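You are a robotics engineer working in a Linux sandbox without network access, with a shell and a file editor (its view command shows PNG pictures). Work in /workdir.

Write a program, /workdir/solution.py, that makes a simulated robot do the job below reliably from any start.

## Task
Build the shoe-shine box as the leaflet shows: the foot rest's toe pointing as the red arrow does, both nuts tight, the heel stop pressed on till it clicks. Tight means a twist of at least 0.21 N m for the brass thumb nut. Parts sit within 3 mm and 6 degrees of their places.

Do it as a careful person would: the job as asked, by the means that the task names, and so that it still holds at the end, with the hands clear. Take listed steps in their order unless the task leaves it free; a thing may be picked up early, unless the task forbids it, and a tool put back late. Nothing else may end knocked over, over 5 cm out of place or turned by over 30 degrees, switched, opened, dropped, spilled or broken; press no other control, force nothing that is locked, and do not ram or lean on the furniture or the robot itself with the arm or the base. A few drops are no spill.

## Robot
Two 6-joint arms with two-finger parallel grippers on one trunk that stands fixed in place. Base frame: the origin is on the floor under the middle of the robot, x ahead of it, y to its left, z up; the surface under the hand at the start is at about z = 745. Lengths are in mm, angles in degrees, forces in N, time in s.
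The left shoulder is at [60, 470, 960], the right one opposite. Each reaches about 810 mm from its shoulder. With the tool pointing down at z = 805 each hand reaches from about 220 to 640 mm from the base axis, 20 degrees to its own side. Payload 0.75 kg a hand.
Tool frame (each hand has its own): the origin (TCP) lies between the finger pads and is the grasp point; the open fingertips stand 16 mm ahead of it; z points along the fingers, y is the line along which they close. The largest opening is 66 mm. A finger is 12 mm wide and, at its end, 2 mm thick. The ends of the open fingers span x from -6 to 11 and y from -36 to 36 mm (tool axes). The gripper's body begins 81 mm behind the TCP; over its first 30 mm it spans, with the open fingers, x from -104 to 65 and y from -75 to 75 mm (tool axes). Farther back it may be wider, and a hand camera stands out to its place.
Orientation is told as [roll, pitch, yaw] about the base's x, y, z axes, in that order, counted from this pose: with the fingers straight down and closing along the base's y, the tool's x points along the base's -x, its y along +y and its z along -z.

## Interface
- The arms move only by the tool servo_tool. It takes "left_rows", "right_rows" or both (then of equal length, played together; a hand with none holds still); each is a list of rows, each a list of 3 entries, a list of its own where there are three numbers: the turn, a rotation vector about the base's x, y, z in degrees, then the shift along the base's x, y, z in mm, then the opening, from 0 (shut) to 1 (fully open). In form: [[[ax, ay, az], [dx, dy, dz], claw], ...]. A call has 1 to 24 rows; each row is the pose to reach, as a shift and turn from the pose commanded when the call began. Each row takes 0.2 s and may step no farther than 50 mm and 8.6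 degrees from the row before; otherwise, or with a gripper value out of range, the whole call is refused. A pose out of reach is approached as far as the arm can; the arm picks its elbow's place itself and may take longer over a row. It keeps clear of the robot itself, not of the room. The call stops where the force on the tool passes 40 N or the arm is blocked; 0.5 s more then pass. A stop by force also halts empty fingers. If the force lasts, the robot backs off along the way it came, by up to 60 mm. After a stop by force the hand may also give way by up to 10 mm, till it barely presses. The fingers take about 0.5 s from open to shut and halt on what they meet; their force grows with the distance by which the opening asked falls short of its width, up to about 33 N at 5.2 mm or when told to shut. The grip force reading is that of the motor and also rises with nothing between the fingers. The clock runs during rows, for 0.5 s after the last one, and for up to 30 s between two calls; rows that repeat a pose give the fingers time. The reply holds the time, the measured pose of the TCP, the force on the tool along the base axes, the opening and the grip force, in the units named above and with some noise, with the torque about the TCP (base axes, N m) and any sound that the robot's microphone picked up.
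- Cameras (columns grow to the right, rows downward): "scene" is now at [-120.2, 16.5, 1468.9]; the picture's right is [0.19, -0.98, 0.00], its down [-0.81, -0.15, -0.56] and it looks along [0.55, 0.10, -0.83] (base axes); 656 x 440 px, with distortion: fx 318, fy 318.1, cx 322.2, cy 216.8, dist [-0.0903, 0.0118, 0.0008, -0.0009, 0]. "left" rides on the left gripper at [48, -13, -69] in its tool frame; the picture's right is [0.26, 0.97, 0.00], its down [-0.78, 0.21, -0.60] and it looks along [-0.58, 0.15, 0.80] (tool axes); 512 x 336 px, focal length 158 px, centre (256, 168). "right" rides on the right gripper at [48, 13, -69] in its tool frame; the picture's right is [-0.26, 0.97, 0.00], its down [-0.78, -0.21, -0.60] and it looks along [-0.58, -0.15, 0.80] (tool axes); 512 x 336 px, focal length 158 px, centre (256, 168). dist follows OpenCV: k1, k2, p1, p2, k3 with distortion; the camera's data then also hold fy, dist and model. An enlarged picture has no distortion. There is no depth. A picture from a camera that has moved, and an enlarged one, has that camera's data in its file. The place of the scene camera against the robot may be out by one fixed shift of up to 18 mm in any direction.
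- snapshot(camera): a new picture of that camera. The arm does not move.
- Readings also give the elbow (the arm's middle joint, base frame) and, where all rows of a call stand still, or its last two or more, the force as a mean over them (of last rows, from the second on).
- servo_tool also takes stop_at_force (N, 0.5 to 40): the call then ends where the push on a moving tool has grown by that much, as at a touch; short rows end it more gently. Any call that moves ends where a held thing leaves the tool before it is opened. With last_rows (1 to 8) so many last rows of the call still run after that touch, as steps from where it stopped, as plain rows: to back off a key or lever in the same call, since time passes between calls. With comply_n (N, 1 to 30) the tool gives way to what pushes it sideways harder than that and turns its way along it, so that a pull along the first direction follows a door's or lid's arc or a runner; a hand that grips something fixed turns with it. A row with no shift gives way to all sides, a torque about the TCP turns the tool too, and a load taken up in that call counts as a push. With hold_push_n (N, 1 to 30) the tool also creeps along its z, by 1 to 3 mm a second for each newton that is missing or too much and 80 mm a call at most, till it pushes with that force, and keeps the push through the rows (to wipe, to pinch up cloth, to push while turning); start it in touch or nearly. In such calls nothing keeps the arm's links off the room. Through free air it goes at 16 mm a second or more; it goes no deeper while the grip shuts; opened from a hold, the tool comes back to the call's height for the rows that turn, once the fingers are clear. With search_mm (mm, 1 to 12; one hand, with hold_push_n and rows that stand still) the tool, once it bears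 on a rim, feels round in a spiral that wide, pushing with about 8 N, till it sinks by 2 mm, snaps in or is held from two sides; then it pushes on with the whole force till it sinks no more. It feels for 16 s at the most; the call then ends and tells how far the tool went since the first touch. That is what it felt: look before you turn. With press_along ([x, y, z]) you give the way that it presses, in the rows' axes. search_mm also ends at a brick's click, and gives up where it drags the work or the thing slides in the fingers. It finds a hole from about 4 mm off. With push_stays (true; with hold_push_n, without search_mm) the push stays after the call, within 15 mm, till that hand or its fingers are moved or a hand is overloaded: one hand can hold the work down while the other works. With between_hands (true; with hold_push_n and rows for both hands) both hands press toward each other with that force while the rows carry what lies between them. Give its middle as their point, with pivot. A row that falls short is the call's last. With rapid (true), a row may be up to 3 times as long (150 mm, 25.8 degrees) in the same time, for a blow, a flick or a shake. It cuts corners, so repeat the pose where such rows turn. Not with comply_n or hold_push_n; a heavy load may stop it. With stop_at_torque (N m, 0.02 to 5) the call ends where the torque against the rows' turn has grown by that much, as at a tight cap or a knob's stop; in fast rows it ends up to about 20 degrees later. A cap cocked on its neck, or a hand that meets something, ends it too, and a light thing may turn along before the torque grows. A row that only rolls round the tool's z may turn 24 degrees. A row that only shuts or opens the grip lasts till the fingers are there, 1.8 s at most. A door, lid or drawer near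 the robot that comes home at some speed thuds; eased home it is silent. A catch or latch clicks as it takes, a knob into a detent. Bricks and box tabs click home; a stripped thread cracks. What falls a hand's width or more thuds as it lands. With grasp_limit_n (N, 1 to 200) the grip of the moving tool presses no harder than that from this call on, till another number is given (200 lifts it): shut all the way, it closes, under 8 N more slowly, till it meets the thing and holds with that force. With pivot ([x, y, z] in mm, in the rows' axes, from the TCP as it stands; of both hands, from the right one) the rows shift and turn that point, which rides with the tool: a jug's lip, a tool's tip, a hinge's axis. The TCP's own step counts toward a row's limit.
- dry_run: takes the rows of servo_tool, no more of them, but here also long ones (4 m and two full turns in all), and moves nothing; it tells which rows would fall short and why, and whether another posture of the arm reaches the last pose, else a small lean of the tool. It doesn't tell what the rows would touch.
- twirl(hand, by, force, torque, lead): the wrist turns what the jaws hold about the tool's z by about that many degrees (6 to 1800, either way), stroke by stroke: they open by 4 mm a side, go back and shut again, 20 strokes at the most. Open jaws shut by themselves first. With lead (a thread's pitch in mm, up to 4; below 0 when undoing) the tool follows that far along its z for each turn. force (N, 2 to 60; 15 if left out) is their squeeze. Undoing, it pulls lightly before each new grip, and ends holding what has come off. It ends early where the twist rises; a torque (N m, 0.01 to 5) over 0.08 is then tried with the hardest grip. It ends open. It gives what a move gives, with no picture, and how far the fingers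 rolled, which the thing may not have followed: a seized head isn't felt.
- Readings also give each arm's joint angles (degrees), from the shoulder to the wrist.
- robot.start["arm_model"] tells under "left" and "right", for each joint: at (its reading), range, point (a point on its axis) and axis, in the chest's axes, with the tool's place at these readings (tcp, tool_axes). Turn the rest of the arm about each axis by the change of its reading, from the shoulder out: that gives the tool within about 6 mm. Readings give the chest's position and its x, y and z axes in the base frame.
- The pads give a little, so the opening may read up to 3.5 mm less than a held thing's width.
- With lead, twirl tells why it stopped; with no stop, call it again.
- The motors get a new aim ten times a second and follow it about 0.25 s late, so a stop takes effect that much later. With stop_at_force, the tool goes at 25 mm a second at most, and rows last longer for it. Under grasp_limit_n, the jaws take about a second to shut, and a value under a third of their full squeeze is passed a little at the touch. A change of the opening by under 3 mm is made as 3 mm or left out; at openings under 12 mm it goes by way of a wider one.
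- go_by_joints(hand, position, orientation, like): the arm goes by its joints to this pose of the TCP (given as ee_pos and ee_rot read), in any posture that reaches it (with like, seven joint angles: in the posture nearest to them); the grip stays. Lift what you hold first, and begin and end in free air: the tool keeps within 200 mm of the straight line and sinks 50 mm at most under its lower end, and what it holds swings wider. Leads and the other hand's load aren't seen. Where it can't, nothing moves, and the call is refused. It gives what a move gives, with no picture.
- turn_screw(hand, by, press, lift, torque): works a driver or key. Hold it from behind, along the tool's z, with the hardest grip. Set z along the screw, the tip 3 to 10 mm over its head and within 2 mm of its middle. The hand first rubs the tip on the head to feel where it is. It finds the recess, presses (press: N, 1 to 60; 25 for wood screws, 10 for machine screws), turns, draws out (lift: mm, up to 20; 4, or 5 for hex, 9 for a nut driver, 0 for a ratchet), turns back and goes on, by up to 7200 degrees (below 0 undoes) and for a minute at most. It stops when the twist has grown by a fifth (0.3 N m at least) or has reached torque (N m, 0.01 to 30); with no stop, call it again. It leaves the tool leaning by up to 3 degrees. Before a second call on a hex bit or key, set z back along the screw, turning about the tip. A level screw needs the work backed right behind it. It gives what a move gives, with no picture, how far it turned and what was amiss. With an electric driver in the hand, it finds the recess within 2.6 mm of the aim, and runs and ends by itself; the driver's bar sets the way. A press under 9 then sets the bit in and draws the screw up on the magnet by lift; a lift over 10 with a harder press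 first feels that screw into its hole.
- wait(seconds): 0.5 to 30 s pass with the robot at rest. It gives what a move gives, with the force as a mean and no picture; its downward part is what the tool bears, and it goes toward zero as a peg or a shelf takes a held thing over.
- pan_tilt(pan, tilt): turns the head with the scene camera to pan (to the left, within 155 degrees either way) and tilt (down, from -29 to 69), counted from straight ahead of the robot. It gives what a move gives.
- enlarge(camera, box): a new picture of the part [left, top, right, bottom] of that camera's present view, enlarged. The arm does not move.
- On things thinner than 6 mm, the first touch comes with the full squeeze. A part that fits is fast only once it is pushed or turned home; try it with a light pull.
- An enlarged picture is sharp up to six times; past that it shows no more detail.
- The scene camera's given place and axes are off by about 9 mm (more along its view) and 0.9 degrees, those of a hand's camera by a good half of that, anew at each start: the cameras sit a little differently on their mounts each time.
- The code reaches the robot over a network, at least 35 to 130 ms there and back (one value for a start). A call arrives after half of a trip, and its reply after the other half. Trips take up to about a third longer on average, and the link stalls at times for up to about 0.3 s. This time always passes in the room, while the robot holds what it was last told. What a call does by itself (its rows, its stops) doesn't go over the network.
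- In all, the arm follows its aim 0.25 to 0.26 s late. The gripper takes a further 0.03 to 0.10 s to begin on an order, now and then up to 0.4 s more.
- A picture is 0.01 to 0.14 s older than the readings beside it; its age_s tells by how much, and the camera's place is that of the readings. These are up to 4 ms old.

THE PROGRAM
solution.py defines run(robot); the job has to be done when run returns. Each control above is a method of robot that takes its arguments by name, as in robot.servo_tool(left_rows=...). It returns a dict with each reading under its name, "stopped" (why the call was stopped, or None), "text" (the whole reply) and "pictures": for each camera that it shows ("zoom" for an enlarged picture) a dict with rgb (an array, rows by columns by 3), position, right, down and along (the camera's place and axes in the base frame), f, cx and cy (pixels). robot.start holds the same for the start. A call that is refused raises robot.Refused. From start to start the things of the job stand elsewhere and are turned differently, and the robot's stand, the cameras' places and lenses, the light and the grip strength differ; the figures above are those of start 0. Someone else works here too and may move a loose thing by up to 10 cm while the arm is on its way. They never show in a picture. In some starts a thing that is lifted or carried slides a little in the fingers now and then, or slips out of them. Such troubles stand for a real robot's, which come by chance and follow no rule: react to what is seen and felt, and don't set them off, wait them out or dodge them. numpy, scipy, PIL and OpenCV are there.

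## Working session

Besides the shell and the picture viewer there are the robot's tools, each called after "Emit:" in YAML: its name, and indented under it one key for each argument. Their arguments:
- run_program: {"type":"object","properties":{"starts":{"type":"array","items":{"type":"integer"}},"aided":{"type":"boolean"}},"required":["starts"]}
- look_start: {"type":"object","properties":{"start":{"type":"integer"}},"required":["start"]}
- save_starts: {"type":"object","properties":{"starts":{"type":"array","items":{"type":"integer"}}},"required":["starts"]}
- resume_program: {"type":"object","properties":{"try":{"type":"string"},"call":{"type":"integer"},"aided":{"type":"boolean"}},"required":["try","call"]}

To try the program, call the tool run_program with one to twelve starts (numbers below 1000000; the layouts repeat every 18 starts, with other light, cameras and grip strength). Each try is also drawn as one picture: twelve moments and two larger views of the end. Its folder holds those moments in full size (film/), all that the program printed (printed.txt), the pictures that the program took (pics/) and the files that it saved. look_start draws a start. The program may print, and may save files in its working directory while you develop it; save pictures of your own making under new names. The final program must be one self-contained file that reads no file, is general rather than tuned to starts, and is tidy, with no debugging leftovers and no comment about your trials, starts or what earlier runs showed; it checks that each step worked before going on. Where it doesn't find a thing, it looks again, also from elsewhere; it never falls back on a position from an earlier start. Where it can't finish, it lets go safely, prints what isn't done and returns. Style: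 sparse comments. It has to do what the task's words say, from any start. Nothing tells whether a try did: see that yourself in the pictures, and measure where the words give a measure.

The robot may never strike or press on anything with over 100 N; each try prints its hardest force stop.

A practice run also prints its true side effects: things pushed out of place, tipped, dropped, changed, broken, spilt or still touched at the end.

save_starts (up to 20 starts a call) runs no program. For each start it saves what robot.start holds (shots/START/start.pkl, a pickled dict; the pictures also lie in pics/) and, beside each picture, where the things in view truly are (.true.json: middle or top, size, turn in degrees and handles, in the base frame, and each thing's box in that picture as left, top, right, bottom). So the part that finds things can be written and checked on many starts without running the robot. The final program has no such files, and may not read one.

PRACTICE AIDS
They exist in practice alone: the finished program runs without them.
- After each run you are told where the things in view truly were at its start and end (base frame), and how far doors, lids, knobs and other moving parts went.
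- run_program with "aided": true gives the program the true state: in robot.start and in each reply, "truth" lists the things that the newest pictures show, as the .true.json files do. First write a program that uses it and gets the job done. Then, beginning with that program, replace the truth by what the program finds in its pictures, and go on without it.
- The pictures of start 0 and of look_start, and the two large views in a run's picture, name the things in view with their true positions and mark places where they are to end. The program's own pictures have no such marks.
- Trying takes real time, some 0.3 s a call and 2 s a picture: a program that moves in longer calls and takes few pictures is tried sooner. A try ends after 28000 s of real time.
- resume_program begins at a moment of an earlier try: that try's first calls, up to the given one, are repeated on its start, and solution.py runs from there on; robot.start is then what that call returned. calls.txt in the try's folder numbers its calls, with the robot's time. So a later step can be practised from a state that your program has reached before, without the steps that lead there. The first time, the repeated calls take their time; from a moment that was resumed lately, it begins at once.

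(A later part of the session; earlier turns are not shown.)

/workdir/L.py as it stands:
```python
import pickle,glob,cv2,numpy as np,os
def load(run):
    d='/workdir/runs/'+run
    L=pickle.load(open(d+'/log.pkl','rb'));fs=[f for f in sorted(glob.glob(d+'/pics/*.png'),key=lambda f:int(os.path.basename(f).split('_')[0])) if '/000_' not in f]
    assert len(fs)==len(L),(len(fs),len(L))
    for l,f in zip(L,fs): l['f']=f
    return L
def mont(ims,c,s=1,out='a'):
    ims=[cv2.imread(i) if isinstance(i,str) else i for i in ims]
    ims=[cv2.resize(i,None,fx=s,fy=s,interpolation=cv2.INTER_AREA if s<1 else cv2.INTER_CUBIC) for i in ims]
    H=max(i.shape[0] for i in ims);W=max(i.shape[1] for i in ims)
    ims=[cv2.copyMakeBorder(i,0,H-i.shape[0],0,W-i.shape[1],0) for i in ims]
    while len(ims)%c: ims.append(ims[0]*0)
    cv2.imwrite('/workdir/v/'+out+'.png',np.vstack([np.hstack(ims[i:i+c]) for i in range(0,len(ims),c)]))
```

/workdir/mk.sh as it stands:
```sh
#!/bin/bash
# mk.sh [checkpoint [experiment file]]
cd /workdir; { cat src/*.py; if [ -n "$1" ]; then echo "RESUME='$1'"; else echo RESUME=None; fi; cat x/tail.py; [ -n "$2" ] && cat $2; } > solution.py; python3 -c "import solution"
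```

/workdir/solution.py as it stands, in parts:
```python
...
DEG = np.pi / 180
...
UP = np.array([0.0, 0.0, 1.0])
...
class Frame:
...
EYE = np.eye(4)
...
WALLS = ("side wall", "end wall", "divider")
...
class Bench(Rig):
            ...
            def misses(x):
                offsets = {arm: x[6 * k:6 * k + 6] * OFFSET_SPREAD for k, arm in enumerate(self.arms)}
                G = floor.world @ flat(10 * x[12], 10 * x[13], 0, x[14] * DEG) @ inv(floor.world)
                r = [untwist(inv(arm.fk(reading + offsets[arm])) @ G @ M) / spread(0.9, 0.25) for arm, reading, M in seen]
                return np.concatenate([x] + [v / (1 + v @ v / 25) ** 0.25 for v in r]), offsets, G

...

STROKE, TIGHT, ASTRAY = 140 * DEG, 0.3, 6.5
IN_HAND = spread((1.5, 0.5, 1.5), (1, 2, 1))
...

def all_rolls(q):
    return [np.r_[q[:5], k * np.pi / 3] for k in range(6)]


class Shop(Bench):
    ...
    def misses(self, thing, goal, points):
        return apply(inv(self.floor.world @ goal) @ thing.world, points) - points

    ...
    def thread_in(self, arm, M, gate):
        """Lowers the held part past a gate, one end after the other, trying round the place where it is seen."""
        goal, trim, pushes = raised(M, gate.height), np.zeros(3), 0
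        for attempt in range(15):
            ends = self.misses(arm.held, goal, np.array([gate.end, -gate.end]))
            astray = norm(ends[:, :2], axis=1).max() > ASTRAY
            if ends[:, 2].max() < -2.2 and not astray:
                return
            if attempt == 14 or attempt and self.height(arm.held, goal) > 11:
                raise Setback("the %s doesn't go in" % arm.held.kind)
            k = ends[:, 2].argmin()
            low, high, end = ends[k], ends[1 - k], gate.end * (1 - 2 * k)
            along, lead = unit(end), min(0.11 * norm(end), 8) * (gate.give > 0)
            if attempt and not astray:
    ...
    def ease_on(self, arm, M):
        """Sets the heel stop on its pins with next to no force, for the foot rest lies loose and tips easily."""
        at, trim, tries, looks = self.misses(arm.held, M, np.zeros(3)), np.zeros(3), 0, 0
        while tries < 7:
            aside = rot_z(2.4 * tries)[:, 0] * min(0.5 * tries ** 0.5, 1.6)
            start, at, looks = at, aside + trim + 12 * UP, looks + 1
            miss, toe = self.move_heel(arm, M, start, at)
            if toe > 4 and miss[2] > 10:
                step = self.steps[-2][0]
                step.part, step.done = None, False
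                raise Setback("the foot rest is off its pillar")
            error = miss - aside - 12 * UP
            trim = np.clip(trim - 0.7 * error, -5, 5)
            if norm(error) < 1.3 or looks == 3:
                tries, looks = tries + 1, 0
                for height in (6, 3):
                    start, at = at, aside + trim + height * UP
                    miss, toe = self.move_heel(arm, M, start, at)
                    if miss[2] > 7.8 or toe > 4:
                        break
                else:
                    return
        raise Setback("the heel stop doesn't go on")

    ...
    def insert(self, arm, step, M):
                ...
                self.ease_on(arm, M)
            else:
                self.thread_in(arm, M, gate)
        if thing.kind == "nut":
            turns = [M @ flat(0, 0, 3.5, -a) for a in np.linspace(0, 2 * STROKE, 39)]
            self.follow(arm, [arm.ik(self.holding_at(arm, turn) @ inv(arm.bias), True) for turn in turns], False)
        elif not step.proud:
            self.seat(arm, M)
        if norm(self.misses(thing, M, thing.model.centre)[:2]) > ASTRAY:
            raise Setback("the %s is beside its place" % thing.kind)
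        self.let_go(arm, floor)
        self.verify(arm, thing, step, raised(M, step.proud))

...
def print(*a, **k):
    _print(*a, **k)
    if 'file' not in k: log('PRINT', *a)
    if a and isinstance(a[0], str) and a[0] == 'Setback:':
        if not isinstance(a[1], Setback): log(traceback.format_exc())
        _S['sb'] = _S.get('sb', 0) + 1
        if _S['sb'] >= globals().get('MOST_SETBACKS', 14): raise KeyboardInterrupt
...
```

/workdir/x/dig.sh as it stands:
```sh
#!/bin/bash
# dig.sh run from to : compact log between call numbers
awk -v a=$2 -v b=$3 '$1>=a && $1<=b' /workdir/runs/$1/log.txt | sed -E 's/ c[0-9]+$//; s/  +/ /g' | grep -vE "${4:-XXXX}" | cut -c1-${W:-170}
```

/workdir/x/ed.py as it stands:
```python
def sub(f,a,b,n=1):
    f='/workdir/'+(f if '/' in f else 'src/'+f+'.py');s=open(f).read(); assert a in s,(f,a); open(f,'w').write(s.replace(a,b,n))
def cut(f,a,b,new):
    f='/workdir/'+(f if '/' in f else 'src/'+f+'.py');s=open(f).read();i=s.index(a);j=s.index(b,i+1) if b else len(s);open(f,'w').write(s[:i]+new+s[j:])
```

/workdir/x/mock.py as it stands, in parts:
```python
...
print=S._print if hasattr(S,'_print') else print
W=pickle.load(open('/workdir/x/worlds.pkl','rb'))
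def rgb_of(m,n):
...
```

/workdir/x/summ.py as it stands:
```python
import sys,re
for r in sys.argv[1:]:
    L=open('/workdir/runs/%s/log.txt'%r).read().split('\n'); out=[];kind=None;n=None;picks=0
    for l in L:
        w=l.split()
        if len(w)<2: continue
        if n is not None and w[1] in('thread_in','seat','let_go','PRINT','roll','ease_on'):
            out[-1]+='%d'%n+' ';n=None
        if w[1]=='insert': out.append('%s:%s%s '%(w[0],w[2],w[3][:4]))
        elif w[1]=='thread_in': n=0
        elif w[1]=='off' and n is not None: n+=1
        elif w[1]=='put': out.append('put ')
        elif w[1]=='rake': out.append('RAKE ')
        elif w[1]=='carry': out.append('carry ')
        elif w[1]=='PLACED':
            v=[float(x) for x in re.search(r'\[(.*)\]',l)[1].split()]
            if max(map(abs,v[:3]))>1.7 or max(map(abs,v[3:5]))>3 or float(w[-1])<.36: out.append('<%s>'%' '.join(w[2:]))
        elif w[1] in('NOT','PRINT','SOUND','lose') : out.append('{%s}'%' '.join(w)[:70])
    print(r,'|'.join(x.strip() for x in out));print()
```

```bash
cd /workdir; cat > /tmp/e3.py <<'EOF'
import sys; sys.path.insert(0,'/workdir/x')
from ed import *
sub('h_work','STROKE, TIGHT, ASTRAY = 140 * DEG, 0.3, 6.5','STROKE, TIGHT = 140 * DEG, 0.3')
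sub('h_work','''def all_rolls(q):''','''def beside(thing, misses):
    """Whether a part is too far aside to be in its mates; a wall's hidden ends tell little along its length."""
    return norm(misses[..., int(thing.kind in WALLS):2], axis=-1).max() > 6.5


def all_rolls(q):''')
sub('h_work','astray = norm(ends[:, :2], axis=1).max() > ASTRAY','astray = beside(arm.held, ends)')
sub('h_work','if norm(self.misses(thing, M, thing.model.centre)[:2]) > ASTRAY:','if beside(thing, self.misses(thing, M, thing.model.centre)):')
sub('h_work','at, trim, tries, looks = self.misses(arm.held, M, np.zeros(3)), np.zeros(3), 0, 0','at, trim, drift, tries, looks = self.misses(arm.held, M, np.zeros(3)), np.zeros(3), np.zeros(3), 0, 0')
sub('h_work','''aside + trim + height * UP
''','''aside + trim + drift + height * UP
''')
sub('h_work','''                    if miss[2] > 7.8 or toe > 4:
''','''                    if miss[2] > 7.8 or toe > 4:
                        drift = np.clip(drift - 0.6 * (miss - aside - 9 * UP), -3, 3)
''')
EOF
python3 /tmp/e3.py; ./mk.sh; cd /tmp; python3 -c "
import sys;sys.path.insert(0,'/workdir')
from solution import *
t=Frame(EYE,kind='end wall');p=Frame(EYE,kind='post')
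print(beside(t,np.array([9,1,1.])),beside(t,np.array([[9,1,1.],[0,7,0]])),beside(p,np.array([9,1,1.])),beside(p,np.zeros((2,3))))"; grep -n "ASTRAY" /workdir/solution.py; sed -n '/def ease_on/,/def seat/p' /workdir/solution.py
```

```text
False True True False
    def ease_on(self, arm, M):
        """Sets the heel stop on its pins with next to no force, for the foot rest lies loose and tips easily."""
        at, trim, drift, tries, looks = self.misses(arm.held, M, np.zeros(3)), np.zeros(3), np.zeros(3), 0, 0
        while tries < 7:
            aside = rot_z(2.4 * tries)[:, 0] * min(0.5 * tries ** 0.5, 1.6)
            start, at, looks = at, aside + trim + 12 * UP, looks + 1
            miss, toe = self.move_heel(arm, M, start, at)
            if toe > 4 and miss[2] > 10:
                step = self.steps[-2][0]
                step.part, step.done = None, False
                raise Setback("the foot rest is off its pillar")
            error = miss - aside - 12 * UP
            trim = np.clip(trim - 0.7 * error, -5, 5)
            if norm(error) < 1.3 or looks == 3:
                tries, looks = tries + 1, 0
                for height in (6, 3):
                    start, at = at, aside + trim + drift + height * UP
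                    miss, toe = self.move_heel(arm, M, start, at)
                    if miss[2] > 7.8 or toe > 4:
                        drift = np.clip(drift - 0.6 * (miss - aside - 9 * UP), -3, 3)
                        break
                else:
                    return
        raise Setback("the heel stop doesn't go on")

    def seat(self, arm, M):
```

Emit:
run_program:
  starts: [2022,2023,2024,2025]

```text
start 2022: the program ran to its end; ended at 2002 s after 1077 calls; force stops 0; side effects: none; picture: runs/033_start2022/film.png
truly, at the start (base frame, mm): shine box floor middle [567.0, -32.0, 817.0], turned -83.0 degrees; grooved corner post middle [796.0, 352.0, 800.0], turned -56.0 degrees; grooved corner post middle [790.0, 247.0, 800.0], turned -31.0 degrees; grooved corner post middle [414.0, 148.0, 800.0], turned -66.0 degrees; grooved corner post middle [520.0, 485.0, 800.0], turned 19.0 degrees; notched side wall middle [492.0, 300.0, 778.0], turned -90.0 degrees; tall end wall middle [586.0, 300.0, 792.0], turned -90.0 degrees; notched side wall middle [539.0, 300.0, 778.0], turned -90.0 degrees; tall end wall middle [633.0, 300.0, 792.0], turned -90.0 degrees; eared divider middle [445.0, 300.0, 778.0], turned -90.0 degrees; cross rail middle [610.0, -390.0, 752.0], turned -92.0 degrees; turned pillar middle [383.0, -311.0, 767.0], turned -29.0 degrees; cross rail middle [563.0, -542.0, 752.0], turned -71.0 degrees; turned pillar middle [392.0, -444.0, 767.0], turned -79.0 degrees; long bridge bar middle [582.0, -226.0, 757.0], turned -1.0 degrees; sole-shaped foot rest middle [564.0, -325.0, 756.0], turned 1.0 degrees
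truly, at the end (base frame, mm): shine box floor middle [304.0, -115.0, 817.0], turned -91.0 degrees; grooved corner post middle [240.0, -2.0, 807.0], turned 89.0 degrees; grooved corner post middle [236.0, -225.0, 807.0], turned 179.0 degrees; grooved corner post middle [368.0, -228.0, 807.0], turned -91.0 degrees; grooved corner post middle [372.0, -4.0, 807.0], turned -1.0 degrees; notched side wall middle [230.0, -113.0, 793.0], turned -91.0 degrees; tall end wall middle [306.0, 4.0, 807.0], turned -1.0 degrees; notched side wall middle [378.0, -116.0, 793.0], turned -91.0 degrees; tall end wall middle [302.0, -234.0, 807.0], turned -1.0 degrees; eared divider middle [303.0, -115.0, 793.0], turned -1.0 degrees; cross rail middle [302.0, -226.0, 858.0], turned -91.0 degrees; turned pillar middle [303.0, -160.0, 901.0], turned 30.0 degrees; cross rail middle [307.0, -3.0, 858.0], turned -91.0 degrees; turned pillar middle [305.0, -70.0, 901.0], turned -21.0 degrees; long bridge bar middle [305.0, -114.0, 877.0], turned 89.0 degrees; sole-shaped foot rest middle [304.0, -118.0, 924.0], turned -91.0 degrees
Setback: stopped in row 5 (left hand): the held thing left the tool; the commanded pose is now the measured one
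The box is built.
placed 18 of 18

start 2023: the program ran to its end; ended at 2176 s after 1181 calls; force stops 0; side effects: none; picture: runs/033_start2023/film.png
truly, at the start (base frame, mm): shine box floor middle [568.0, 144.0, 817.0], turned -95.0 degrees; grooved corner post middle [362.0, 484.0, 800.0], turned -104.0 degrees; grooved corner post middle [825.0, 409.0, 800.0], turned 12.0 degrees; grooved corner post middle [774.0, 507.0, 800.0], turned -13.0 degrees; grooved corner post middle [594.0, 366.0, 765.0], turned -106.0 degrees; notched side wall middle [492.0, 450.0, 778.0], turned -90.0 degrees; tall end wall middle [586.0, 450.0, 792.0], turned -90.0 degrees; notched side wall middle [539.0, 450.0, 778.0], turned -90.0 degrees; tall end wall middle [633.0, 450.0, 792.0], turned -90.0 degrees; eared divider middle [445.0, 450.0, 778.0], turned -90.0 degrees; cross rail middle [577.0, -239.0, 752.0], turned -87.0 degrees; turned pillar middle [348.0, -28.0, 767.0], turned 127.0 degrees; cross rail middle [727.0, -315.0, 752.0], turned -109.0 degrees; turned pillar middle [706.0, -153.0, 767.0], turned -156.0 degrees; long bridge bar middle [553.0, -74.0, 757.0], turned 2.0 degrees; sole-shaped foot rest middle [550.0, -162.0, 756.0], turned 4.0 degrees
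truly, at the end (base frame, mm): shine box floor middle [291.0, -113.0, 817.0], turned -90.0 degrees; grooved corner post middle [226.0, -226.0, 807.0], turned -179.0 degrees; grooved corner post middle [358.0, -225.0, 807.0], turned -91.0 degrees; grooved corner post middle [357.0, -1.0, 807.0], turned 0.0 degrees; grooved corner post middle [225.0, -2.0, 807.0], turned 90.0 degrees; notched side wall middle [217.0, -113.0, 793.0], turned -90.0 degrees; tall end wall middle [291.0, 6.0, 807.0], turned 0.0 degrees; notched side wall middle [365.0, -113.0, 793.0], turned -90.0 degrees; tall end wall middle [291.0, -232.0, 807.0], turned -180.0 degrees; eared divider middle [290.0, -112.0, 794.0], turned 0.0 degrees; cross rail middle [292.0, -225.0, 858.0], turned -90.0 degrees; turned pillar middle [291.0, -69.0, 901.0], turned 120.0 degrees; cross rail middle [292.0, -1.0, 858.0], turned -90.0 degrees; turned pillar middle [292.0, -159.0, 901.0], turned -30.0 degrees; long bridge bar middle [292.0, -114.0, 877.0], turned 90.0 degrees; sole-shaped foot rest middle [291.0, -117.0, 924.0], turned -90.0 degrees
Setback: the left arm has no free way
Setback: the end wall is not where it was
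Setback: the bridge is not where it was
The box is built.
placed 18 of 18

start 2024: the program ran to its end; ended at 1163 s after 710 calls; force stops 0; side effects: none; picture: runs/033_start2024/film.png
truly, at the start (base frame, mm): shine box floor middle [474.0, 61.0, 817.0], turned 155.0 degrees; grooved corner post middle [394.0, 430.0, 800.0], turned 159.0 degrees; grooved corner post middle [799.0, 473.0, 800.0], turned -156.0 degrees; grooved corner post middle [683.0, 144.0, 800.0], turned -59.0 degrees; grooved corner post middle [577.0, 249.0, 800.0], turned 103.0 degrees; notched side wall middle [513.0, 416.0, 778.0], turned -92.0 degrees; tall end wall middle [607.0, 413.0, 792.0], turned -92.0 degrees; notched side wall middle [560.0, 414.0, 778.0], turned -92.0 degrees; tall end wall middle [654.0, 411.0, 792.0], turned -92.0 degrees; eared divider middle [466.0, 418.0, 778.0], turned -92.0 degrees; cross rail middle [714.0, -310.0, 752.0], turned -101.0 degrees; turned pillar middle [495.0, -450.0, 767.0], turned -175.0 degrees; cross rail middle [712.0, -403.0, 752.0], turned 97.0 degrees; turned pillar middle [368.0, -192.0, 767.0], turned -163.0 degrees; long bridge bar middle [620.0, -120.0, 757.0], turned 0.0 degrees; sole-shaped foot rest middle [685.0, -209.0, 756.0], turned 11.0 degrees
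truly, at the end (base frame, mm): shine box floor middle [293.0, -111.0, 817.0], turned 89.0 degrees; grooved corner post middle [225.0, -222.0, 807.0], turned 179.0 degrees; grooved corner post middle [357.0, -224.0, 807.0], turned -92.0 degrees; grooved corner post middle [361.0, 0.0, 807.0], turned 0.0 degrees; grooved corner post middle [229.0, 2.0, 807.0], turned 89.0 degrees; notched side wall middle [219.0, -110.0, 793.0], turned -91.0 degrees; tall end wall middle [295.0, 8.0, 807.0], turned -1.0 degrees; notched side wall middle [367.0, -113.0, 793.0], turned -91.0 degrees; tall end wall middle [291.0, -231.0, 807.0], turned -1.0 degrees; eared divider middle [293.0, -112.0, 794.0], turned -1.0 degrees; cross rail middle [651.0, -393.0, 759.0], turned 134.0 degrees; turned pillar middle [495.0, -450.0, 767.0], turned -175.0 degrees; cross rail middle [292.0, -223.0, 858.0], turned 89.0 degrees; turned pillar middle [463.0, -277.0, 767.0], turned -162.0 degrees; long bridge bar middle [620.0, -120.0, 757.0], turned 0.0 degrees; sole-shaped foot rest middle [685.0, -209.0, 756.0], turned 11.0 degrees
Setback: the fingers missed the rail
Setback: the fingers missed the rail
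Setback: the fingers missed the rail
Setback: the fingers missed the rail
Setback: the rail is not where it was
Setback: the fingers missed the rail
Setback: the fingers missed the rail
Setback: the fingers missed the rail
Setback: the fingers missed the rail
Not done: rail (1), bridge (1), nut (2), pillar (2), foot rest (1), heel stop (1)
placed 10 of 18

start 2025: the program ran to its end; ended at 1906 s after 1044 calls; force stops 0; side effects: none; picture: runs/033_start2025/film.png
truly, at the start (base frame, mm): shine box floor middle [535.0, -18.0, 817.0], turned -84.0 degrees; grooved corner post middle [772.0, 443.0, 800.0], turned 118.0 degrees; grooved corner post middle [768.0, 323.0, 800.0], turned 58.0 degrees; grooved corner post middle [688.0, 33.0, 800.0], turned 10.0 degrees; grooved corner post middle [548.0, 395.0, 806.0], turned -86.0 degrees; notched side wall middle [415.0, 308.0, 778.0], turned -93.0 degrees; tall end wall middle [509.0, 302.0, 792.0], turned -93.0 degrees; notched side wall middle [462.0, 305.0, 778.0], turned -93.0 degrees; tall end wall middle [556.0, 300.0, 792.0], turned -93.0 degrees; eared divider middle [368.0, 310.0, 778.0], turned -93.0 degrees; cross rail middle [685.0, -546.0, 752.0], turned -99.0 degrees; turned pillar middle [482.0, -405.0, 767.0], turned 93.0 degrees; cross rail middle [646.0, -470.0, 752.0], turned -84.0 degrees; turned pillar middle [352.0, -343.0, 767.0], turned 173.0 degrees; long bridge bar middle [532.0, -228.0, 757.0], turned -3.0 degrees; sole-shaped foot rest middle [593.0, -305.0, 756.0], turned 2.0 degrees
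truly, at the end (base frame, mm): shine box floor middle [300.0, -109.0, 817.0], turned -90.0 degrees; grooved corner post middle [365.0, 4.0, 807.0], turned 1.0 degrees; grooved corner post middle [233.0, 3.0, 807.0], turned 90.0 degrees; grooved corner post middle [367.0, -220.0, 807.0], turned -90.0 degrees; grooved corner post middle [235.0, -221.0, 807.0], turned -179.0 degrees; notched side wall middle [226.0, -110.0, 793.0], turned -90.0 degrees; tall end wall middle [300.0, 10.0, 807.0], turned 0.0 degrees; notched side wall middle [374.0, -108.0, 793.0], turned -89.0 degrees; tall end wall middle [301.0, -228.0, 807.0], turned -180.0 degrees; eared divider middle [300.0, -110.0, 794.0], turned 1.0 degrees; cross rail middle [300.0, 3.0, 858.0], turned -89.0 degrees; turned pillar middle [300.0, -153.0, 901.0], turned 123.0 degrees; cross rail middle [301.0, -221.0, 858.0], turned -89.0 degrees; turned pillar middle [300.0, -63.0, 901.0], turned -153.0 degrees; long bridge bar middle [301.0, -108.0, 877.0], turned 90.0 degrees; sole-shaped foot rest middle [300.0, -110.0, 924.0], turned -90.0 degrees
The box is built.
placed 18 of 18
```

```bash
cd /workdir; python3 x/summ.py 033_start2022 033_start2023 033_start2024 033_start2025; W=170 x/dig.sh 033_start2024 520 712 "CK|park|search|resurvey|recover|fit#[0-9]+ (floo|rack|brid|foot|pill|nut|heel)" | head -120
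```

```text
033_start2022 put|carry|114:Lpost 2|147:Lpost 2|put|196:Lpost|{197 PRINT Setback: stopped in row 5 (left hand): the held thing left t}|put|put|266:Lpost 2|put|327:Lpost 2|359:Lside 2|391:Lside 1|420:Lend 1|449:Lend 1|479:Ldivi 1 1 2|put|put|carry|578:Rrail 1 1 1|615:Rrail 1 4 1|663:Rbrid 1 1|695:Rnut 1|799:Rnut 1|908:Rpill 3|943:Rpill 1|970:Rfoot 2|1001:Rheel|{1070 SOUND heard: snap}|{1077 PRINT The box is built.}

033_start2023 carry|85:Lpost 2|put|149:Lpost 2|put|put|223:Lpost 3|put|{263 PRINT Setback: the left arm has no free way}|put|292:Lpost 2|328:Lside 1|356:Lside 5|403:Lend 1|{427 PRINT Setback: the end wall is not where it was}|446:Lend 1|482:Ldivi 1 1 1|<divider [1.5 -1.9 -0.3 -0.8 -0.1 -0.1] 0.44>|put|put|put|carry|594:Rrail 1 1 1|633:Rrail 3 5 2|{695 lose bridge(592.5 -77.1 744.4 y1.8 t0.1) t1202 c278}|{695 PRINT Setback: the bridge is not where it was}|715:Rbrid 1 1|749:Rnut 3|put|876:Rnut 1|986:Rpill 3|put|1037:Rpill 2|1070:Rfoot 8|1125:Rheel|{1174 SOUND heard: snap}|{1181 PRINT The box is built.}

033_start2024 carry|84:Lpost 4|128:Lpost 1|put|178:Lpost 1|put|228:Lpost 2|261:Lside 1|289:Lside 1|318:Lend 1|350:Lend 1|380:Ldivi 1 1 1|put|put|put|carry|494:Rrail 1 1 1|put|{552 PRINT Setback: the fingers missed the rail}|{576 PRINT Setback: the fingers missed the rail}|{595 PRINT Setback: the fingers missed the rail}|{614 PRINT Setback: the fingers missed the rail}|{629 lose rail(637.2 -364.1 744.9 y134.1 t0.1) t1030 c214}|{629 PRINT Setback: the rail is not where it was}|{646 PRINT Setback: the fingers missed the rail}|{665 PRINT Setback: the fingers missed the rail}|{686 PRINT Setback: the fingers missed the rail}|{708 PRINT Setback: the fingers missed the rail}|{710 PRINT Not done: rail (1), bridge (1), nut (2), pillar (2), foot re}

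033_start2025 carry|88:Lpost 3|put|147:Lpost 3|put|203:Lpost 3|put|254:Lpost 2|285:Lside 1|313:Lside 2|347:Lend 1|375:Lend 1|<end wall [-2.1 0.2 -0.5 0.1 -0.1 -0.0] 0.53>|403:Ldivi 1 1 1|<divider [-0.4 2.2 -0.3 4.3 0.0 -0.0] 0.46>|put|put|carry|497:Rrail 1 1 1|534:Rrail 4 10 3|626:Rbrid 1 1|657:Rnut 2|768:Rnut 1|877:Rpill 1|904:Rpill 1|932:Rfoot 1|960:Rheel|{1037 SOUND heard: snap}|{1044 PRINT The box is built.}

 520 verify R rail(302.5 -223.2 850.4 y89.6 t0.3) rail (-112.0 0.0 105.0 y0.0 t0.0) t874
 523 PLACED rail [0.3 -0.9 0.6 0.3 0.1 -0.2] 0.75
 523 fit#324 rail:0.75/606 | rail[-0.0 -0.0 0.0 0.0 -0.0 -0.0]
 523 fit#325 rail:0.76/592 | rail[0.2 -0.6 0.5 0.2 0.0 -0.2]
 523 approach R rail(725.6 -305.9 745.0 y79.1 t0.0) g(0.0 3.8 20.6 y-90.0 t36.0) t874
 524 inspect R rail(725.6 -305.9 745.0 y79.1 t0.0) t883
 525 fit#326 rail:0.88/215 | T[-0.1 0.0 -0.2 -0.0 0.0 0.0] rail[-0.0 -0.3 -0.0 -0.0 -0.0 0.0]
 525 -> True
 525 -> True
 525 pick R rail(726.5 -306.0 744.4 y79.1 t0.0) g(0.0 3.8 20.6 y-90.0 t36.0) t883
 527 mv miss [ 0.34 -1.3 0.2 ] [ 0.21 0.04 -0.38] F [-6.7 -1.7 1.5] w 40.3
 531 fit#327 rail:0.69/239 | rail[-0.0 -0.4 -0.2 -0.2 -0.0 0.2]
 531 put R (625.0 -350.0 745.0 y135.0 t0.0) t890
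 533 fit#328 rail:0.74/232 | rail[0.0 0.3 -0.2 0.2 -0.1 0.0]
 534 mv miss [ 0.35 0.33 -0.68] [-0.11 0.26 0.05] F [ 1.2 -0.3 1.6] w 27.4
 535 mv miss [0.84 1.51 4.15] [ 0.22 -0.12 0.3 ] F [-2.1 1.3 6.1] w 27.4
 535 let_go R t898
 538 approach R rail(626.1 -348.6 745.0 y135.3 t0.0) g(0.0 -4.0 20.5 y0.0 t0.0) t901
 539 inspect R rail(626.1 -348.6 745.0 y135.3 t0.0) t905
 540 fit#329 rail:0.43/226 | T[0.2 -0.0 -2.2 0.0 0.4 -0.0] rail[0.1 -0.5 -0.2 -0.0 -0.0 -0.1]
 541 -> False
 541 -> False
 541 approach R rail(626.9 -349.3 743.2 y134.8 t0.1) g(0.0 -4.0 20.5 y0.0 t0.0) t905
 542 inspect R rail(626.9 -349.3 743.2 y134.8 t0.1) t908
 543 fit#330 rail:0.91/341 | T[0.1 -0.0 -0.2 -0.1 -0.2 -0.0] rail[0.1 -0.3 -0.0 0.0 0.0 -0.0]
 543 -> True
 543 -> True
 543 pick R rail(630.4 -348.1 742.8 y134.8 t0.1) g(0.0 -4.0 20.5 y0.0 t0.0) t908
 545 mv miss [0.35 2.86 1.02] [ 0.41 -0.09 0.15] F [-7.1 -1.9 0.3] w 40.3
 546 mv miss [0.58 1.39 1.08] [-0.05 -0.14 0.31] F [-2.8 -1. -1.4] w 40.3
 547 mv miss [1.14 2.54 2.16] [ 0.24 -0.2 0.21] F [-1.1 0. 1.6] w 40.3
 548 mv miss [2.05 2.45 2.04] [ 0.31 -0.51 0.21] F [ 9.3 2.6 -1.9] w 40.3
 549 mv miss [1.62 2.35 2.26] [ 0.32 -0.55 0.12] F [ 9. 1.9 -2.2] w 40.3
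 552 PRINT Setback: the fingers missed the rail
 562 fit#335 rail:0.64/216 | rail[-10.7 3.0 0.2 -0.0 -0.0 1.6]
 562 approach R rail(635.8 -357.7 743.0 y136.4 t0.1) g(0.0 -2.7 20.9 y-90.0 t6.0) t933
 564 inspect R rail(635.8 -357.7 743.0 y136.4 t0.1) t941
 565 fit#341 rail:0.38/254 | T[0.1 -0.0 -0.9 0.0 0.1 -0.0] rail[0.0 -0.9 -0.1 -0.0 -0.0 0.0]
 565 -> False
 565 -> False
 565 approach R rail(640.6 -348.2 743.1 y136.5 t0.1) g(0.0 -2.7 20.9 y-90.0 t6.0) t941
 566 inspect R rail(640.6 -348.2 743.1 y136.5 t0.1) t943
 567 fit#342 rail:0.38/248 | T[-0.0 0.0 -0.3 0.0 0.1 -0.0] rail[-0.0 -0.1 -0.0 -0.0 -0.0 -0.0]
 567 -> True
 567 -> True
 567 pick R rail(640.8 -348.8 743.0 y136.4 t0.1) g(0.0 -2.7 20.9 y-90.0 t6.0) t943
 569 mv miss [1.03 1.57 2.35] [ 0.05 -0.28 0.26] F [-3.5 -0.8 0.1] w 40.7
 570 mv miss [-0.15 0.94 0.64] [-0.06 0.14 0.27] F [-7.3 -2. 1. ] w 40.7
 571 mv miss [2.02 1.91 2.27] [ 0.23 -0.4 0. ] F [-1.2 -1.9 1.2] w 40.7
 572 mv miss [2.56 0.25 2.79] [-0.04 -0.76 0.1 ] F [ 5.5 1.3 -1.4] w 40.7
 573 mv miss [-0.64 1.05 0.53] [0.08 0.25 0.01] F [-7.4 -0.4 1.3] w 40.7
 576 PRINT Setback: the fingers missed the rail
 584 fit#347 rail:0.58/214 | rail[-8.8 6.2 0.1 0.0 -0.0 -1.3]
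 584 approach R rail(642.9 -359.3 743.1 y135.0 t0.1) g(0.0 -2.7 20.9 y-90.0 t6.0) t961
 586 inspect R rail(642.9 -359.3 743.1 y135.0 t0.1) t970
 587 fit#353 rail:0.37/253 | T[-0.0 0.0 -0.4 0.0 0.1 -0.0] rail[-0.0 -0.0 -0.0 -0.0 -0.0 -0.0]
 587 -> True
 587 -> True
 587 pick R rail(644.8 -353.4 743.0 y135.2 t0.1) g(0.0 -2.7 20.9 y-90.0 t6.0) t970
 589 mv miss [0.13 0.3 1.31] [0.04 0.1 0.1 ] F [-4.9 -0.2 0.9] w 41.4
 590 mv miss [ 2.42 -0.2 3.68] [-0.07 -0.52 -0.01] F [ 0.2 -0.8 2. ] w 41.4
 591 mv miss [2.7 0.4 2.38] [ 0.13 -0.63 -0.14] F [0.7 0.5 0.4] w 41.4
 592 mv miss [1.79 0.07 0.55] [ 0.14 -0.5 -0.16] F [2.2 1. 1.5] w 41.4
 595 PRINT Setback: the fingers missed the rail
 603 fit#358 rail:0.53/212 | rail[-10.6 -0.1 0.2 -0.0 -0.0 -0.5]
 603 approach R rail(652.4 -360.8 743.2 y134.8 t0.1) g(0.0 -2.7 20.9 y-90.0 t6.0) t987
 605 inspect R rail(652.4 -360.8 743.2 y134.8 t0.1) t996
 606 fit#364 rail:0.50/347 | T[-0.0 -0.1 -0.7 -0.2 0.0 0.0] rail[0.4 -0.3 -0.1 0.0 0.0 0.0]
 606 -> True
 606 -> True
 606 pick R rail(655.2 -357.1 743.0 y134.3 t0.1) g(0.0 -2.7 20.9 y-90.0 t6.0) t996
 608 mv miss [ 2.04 -0.79 0.16] [ 0.08 -0.37 -0.09] F [-6.4 -1. 0.8] w 41.4
 609 mv miss [2.08 0.23 3.18] [ 0.37 -0.61 0.02] F [0.3 0.2 0.9] w 41.4
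 610 mv miss [ 1.56 -0.28 1.65] [ 0.16 -0.37 0.09] F [-3.8 -0.7 0.5] w 41.4
 611 mv miss [-0.99 -0.84 -2.56] [-0.09 0.56 0.14] F [-8.2 -0.7 1.3] w 41.4
 614 PRINT Setback: the fingers missed the rail
 622 fit#369 rail:0.53/210 | rail[-8.7 -2.7 0.2 -0.0 -0.0 -0.4]
 622 approach R rail(663.2 -361.5 743.2 y133.8 t0.1) g(0.0 5.2 20.0 y90.0 t6.0) t1013
 623 inspect R rail(663.2 -361.5 743.2 y133.8 t0.1) t1020
 624 fit#375 rail:0.28/176 | T[0.3 0.1 -1.2 -0.0 0.1 0.0] rail[0.3 0.8 -0.1 0.0 -0.0 0.1]
 625 -> False
 625 -> False
 625 approach R rail(637.2 -364.1 744.9 y134.1 t0.1) g(0.0 -2.7 20.9 y-90.0 t6.0) t1020
 627 inspect R rail(637.2 -364.1 744.9 y134.1 t0.1) t1030
 628 fit#376 rail:0.29/338 | T[0.0 0.1 -2.1 -0.0 -0.0 0.0] rail[-0.4 -1.0 -0.2 0.0 0.0 -0.1]
 629 lose rail(637.2 -364.1 744.9 y134.1 t0.1) t1030
 629 PRINT Setback: the rail is not where it was
 637 approach R rail(648.9 -372.7 745.2 y134.0 t0.1) g(0.0 -2.7 20.9 y-90.0 t6.0) t1038
 639 inspect R rail(648.9 -372.7 745.2 y134.0 t0.1) t1048
 640 fit#386 rail:0.52/176 | T[1.0 -0.0 0.7 -0.1 0.2 0.0] rail[0.1 -3.5 0.1 -0.0 0.0 -0.0]
 640 -> True
 640 -> True
 640 pick R rail(655.0 -366.7 745.3 y133.8 t0.0) g(0.0 -2.7 20.9 y-90.0 t6.0) t1048
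 642 mv miss [1.77 0.83 3.25] [ 0.06 -0.47 0.04] F [-1.2 0.3 0.4] w 41.0
 643 mv miss [1.68 0.73 0.35] [ 0.05 -0.45 0.08] F [1.5 0.4 1.1] w 41.0
 646 PRINT Setback: the fingers missed the rail
 654 fit#391 rail:0.58/211 | rail[-7.7 4.4 0.1 0.0 -0.0 -1.3]
 654 approach R rail(657.2 -375.3 745.4 y132.5 t0.1) g(0.0 5.2 20.0 y90.0 t6.0) t1063
 655 inspect R rail(657.2 -375.3 745.4 y132.5 t0.1) t1071
 656 fit#397 rail:0.28/176 | T[0.1 0.1 -1.0 -0.0 0.0 0.0] rail[0.2 0.1 -0.1 0.0 -0.0 -0.0]
 657 -> False
 657 -> False
 657 approach R rail(645.4 -381.2 745.0 y132.4 t0.0) g(0.0 -2.7 20.9 y-90.0 t6.0) t1071
 659 inspect R rail(645.4 -381.2 745.0 y132.4 t0.0) t1081
 660 fit#398 rail:0.48/181 | T[0.5 -0.0 0.1 -0.0 0.1 0.0] rail[0.1 -2.1 0.0 -0.0 0.0 -0.0]
 660 -> True
 660 -> True
 660 pick R rail(648.4 -383.5 745.0 y132.2 t0.0) g(0.0 -2.7 20.9 y-90.0 t6.0) t1081
 662 mv miss [ 0.62 -0.38 -0.22] [-0.08 -0.15 0.22] F [-7.4 -1. 1.3] w 41.4
 665 PRINT Setback: the fingers missed the rail
 673 fit#403 rail:0.60/211 | rail[-10.0 -8.5 0.2 -0.0 -0.0 0.9]
 673 approach R rail(661.4 -385.2 745.2 y133.1 t0.0) g(0.0 5.2 20.0 y90.0 t6.0) t1095
 674 inspect R rail(661.4 -385.2 745.2 y133.1 t0.0) t1102
 675 fit#409 rail:0.28/197 | T[0.5 0.1 -1.5 0.0 0.1 0.0] rail[0.2 1.1 -0.2 -0.0 0.0 0.0]
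 676 -> False
 676 -> False
 676 approach R rail(653.9 -386.8 744.5 y132.7 t0.0) g(0.0 -2.7 20.9 y-90.0 t6.0) t1102
 678 inspect R rail(653.9 -386.8 744.5 y132.7 t0.0) t1112
 679 fit#410 rail:0.43/336 | T[-0.1 -0.1 -1.7 -0.5 -0.1 0.1] rail[0.4 -0.2 -0.2 0.0 0.0 0.0]
 679 -> True
```

View /workdir/runs/033_start2024/film.png

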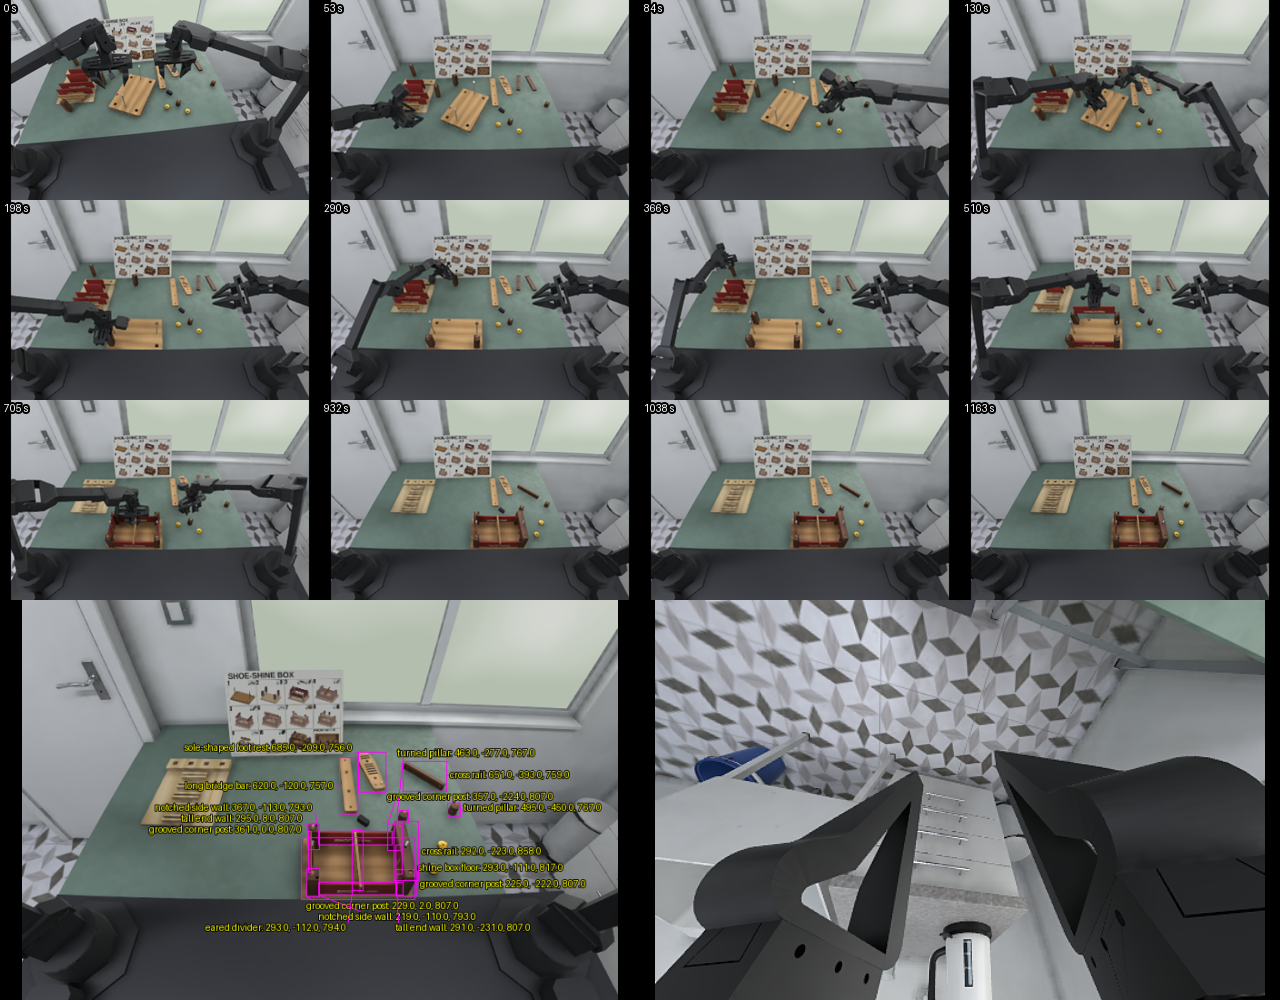

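```bash
cd /workdir; awk '/^(54[4-9]|55[0-2]) /{p=1} /^553 /{p=0} p' runs/033_start2024/replies.txt | grep -E "^[0-9]+ |right_(ee_pos|grip|wrist_force)|heard" | cut -c1-120 | tr '\n' ' ' | sed -E 's/ ([0-9]{3} )/\n\1/g'; echo; python3 -c "
import L,glob
L.mont(['runs/033_start2024/ov/%s_0.jpg'%k for k in (328,329,330,341)],2,1.3)"
```

```text
544 servo_tool {} time: 910.0 right_ee_pos: [618.1, -356.5, 777.2] right_wrist_force: [-7.3, -0.9, 1.4] right_grip_width: 40.3 right_grip_force: 0.1
545 servo_tool {} time: 911.0 right_ee_pos: [621.4, -348.6, 781.7] right_wrist_force: [-7.1, -1.9, 0.3] right_grip_width: 40.3 right_grip_force: 0.1
546 servo_tool {} time: 912.0 right_ee_pos: [621.6, -350.1, 781.7] right_wrist_force: [-2.8, -1.0, -1.4] right_grip_width: 40.3 right_grip_force: 0.1
547 servo_tool {} time: 913.4 right_ee_pos: [622.2, -349.0, 766.8] right_wrist_force: [-1.1, 0.0, 1.6] right_grip_width: 40.3 right_grip_force: 0.2
548 servo_tool {} time: 914.4 right_ee_pos: [623.1, -349.1, 766.6] right_wrist_force: [9.3, 2.6, -1.9] right_grip_width: 40.3 right_grip_force: 0.1
549 servo_tool {} time: 915.4 right_ee_pos: [622.7, -349.2, 766.8] right_wrist_force: [9.0, 1.9, -2.2] right_grip_width: 40.3 right_grip_force: 0.1
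550 servo_tool {} time: 916.5 right_ee_pos: [622.7, -349.8, 767.3] right_wrist_force: [7.8, 1.6, -0.6] right_grip_width: 13.7 right_grip_force: 24.0
551 servo_tool {} time: 917.7 right_ee_pos: [622.5, -349.9, 767.3] right_wrist_force: [9.6, 1.9, -2.2] right_grip_width: 40.7 right_grip_force: 0.1
552 servo_tool {} time: 919.3 right_ee_pos: [623.1, -349.4, 813.2] right_wrist_force: [0.8, 0.3, -1.8] right_grip_width: 40.7 right_grip_force: 0.1 
```

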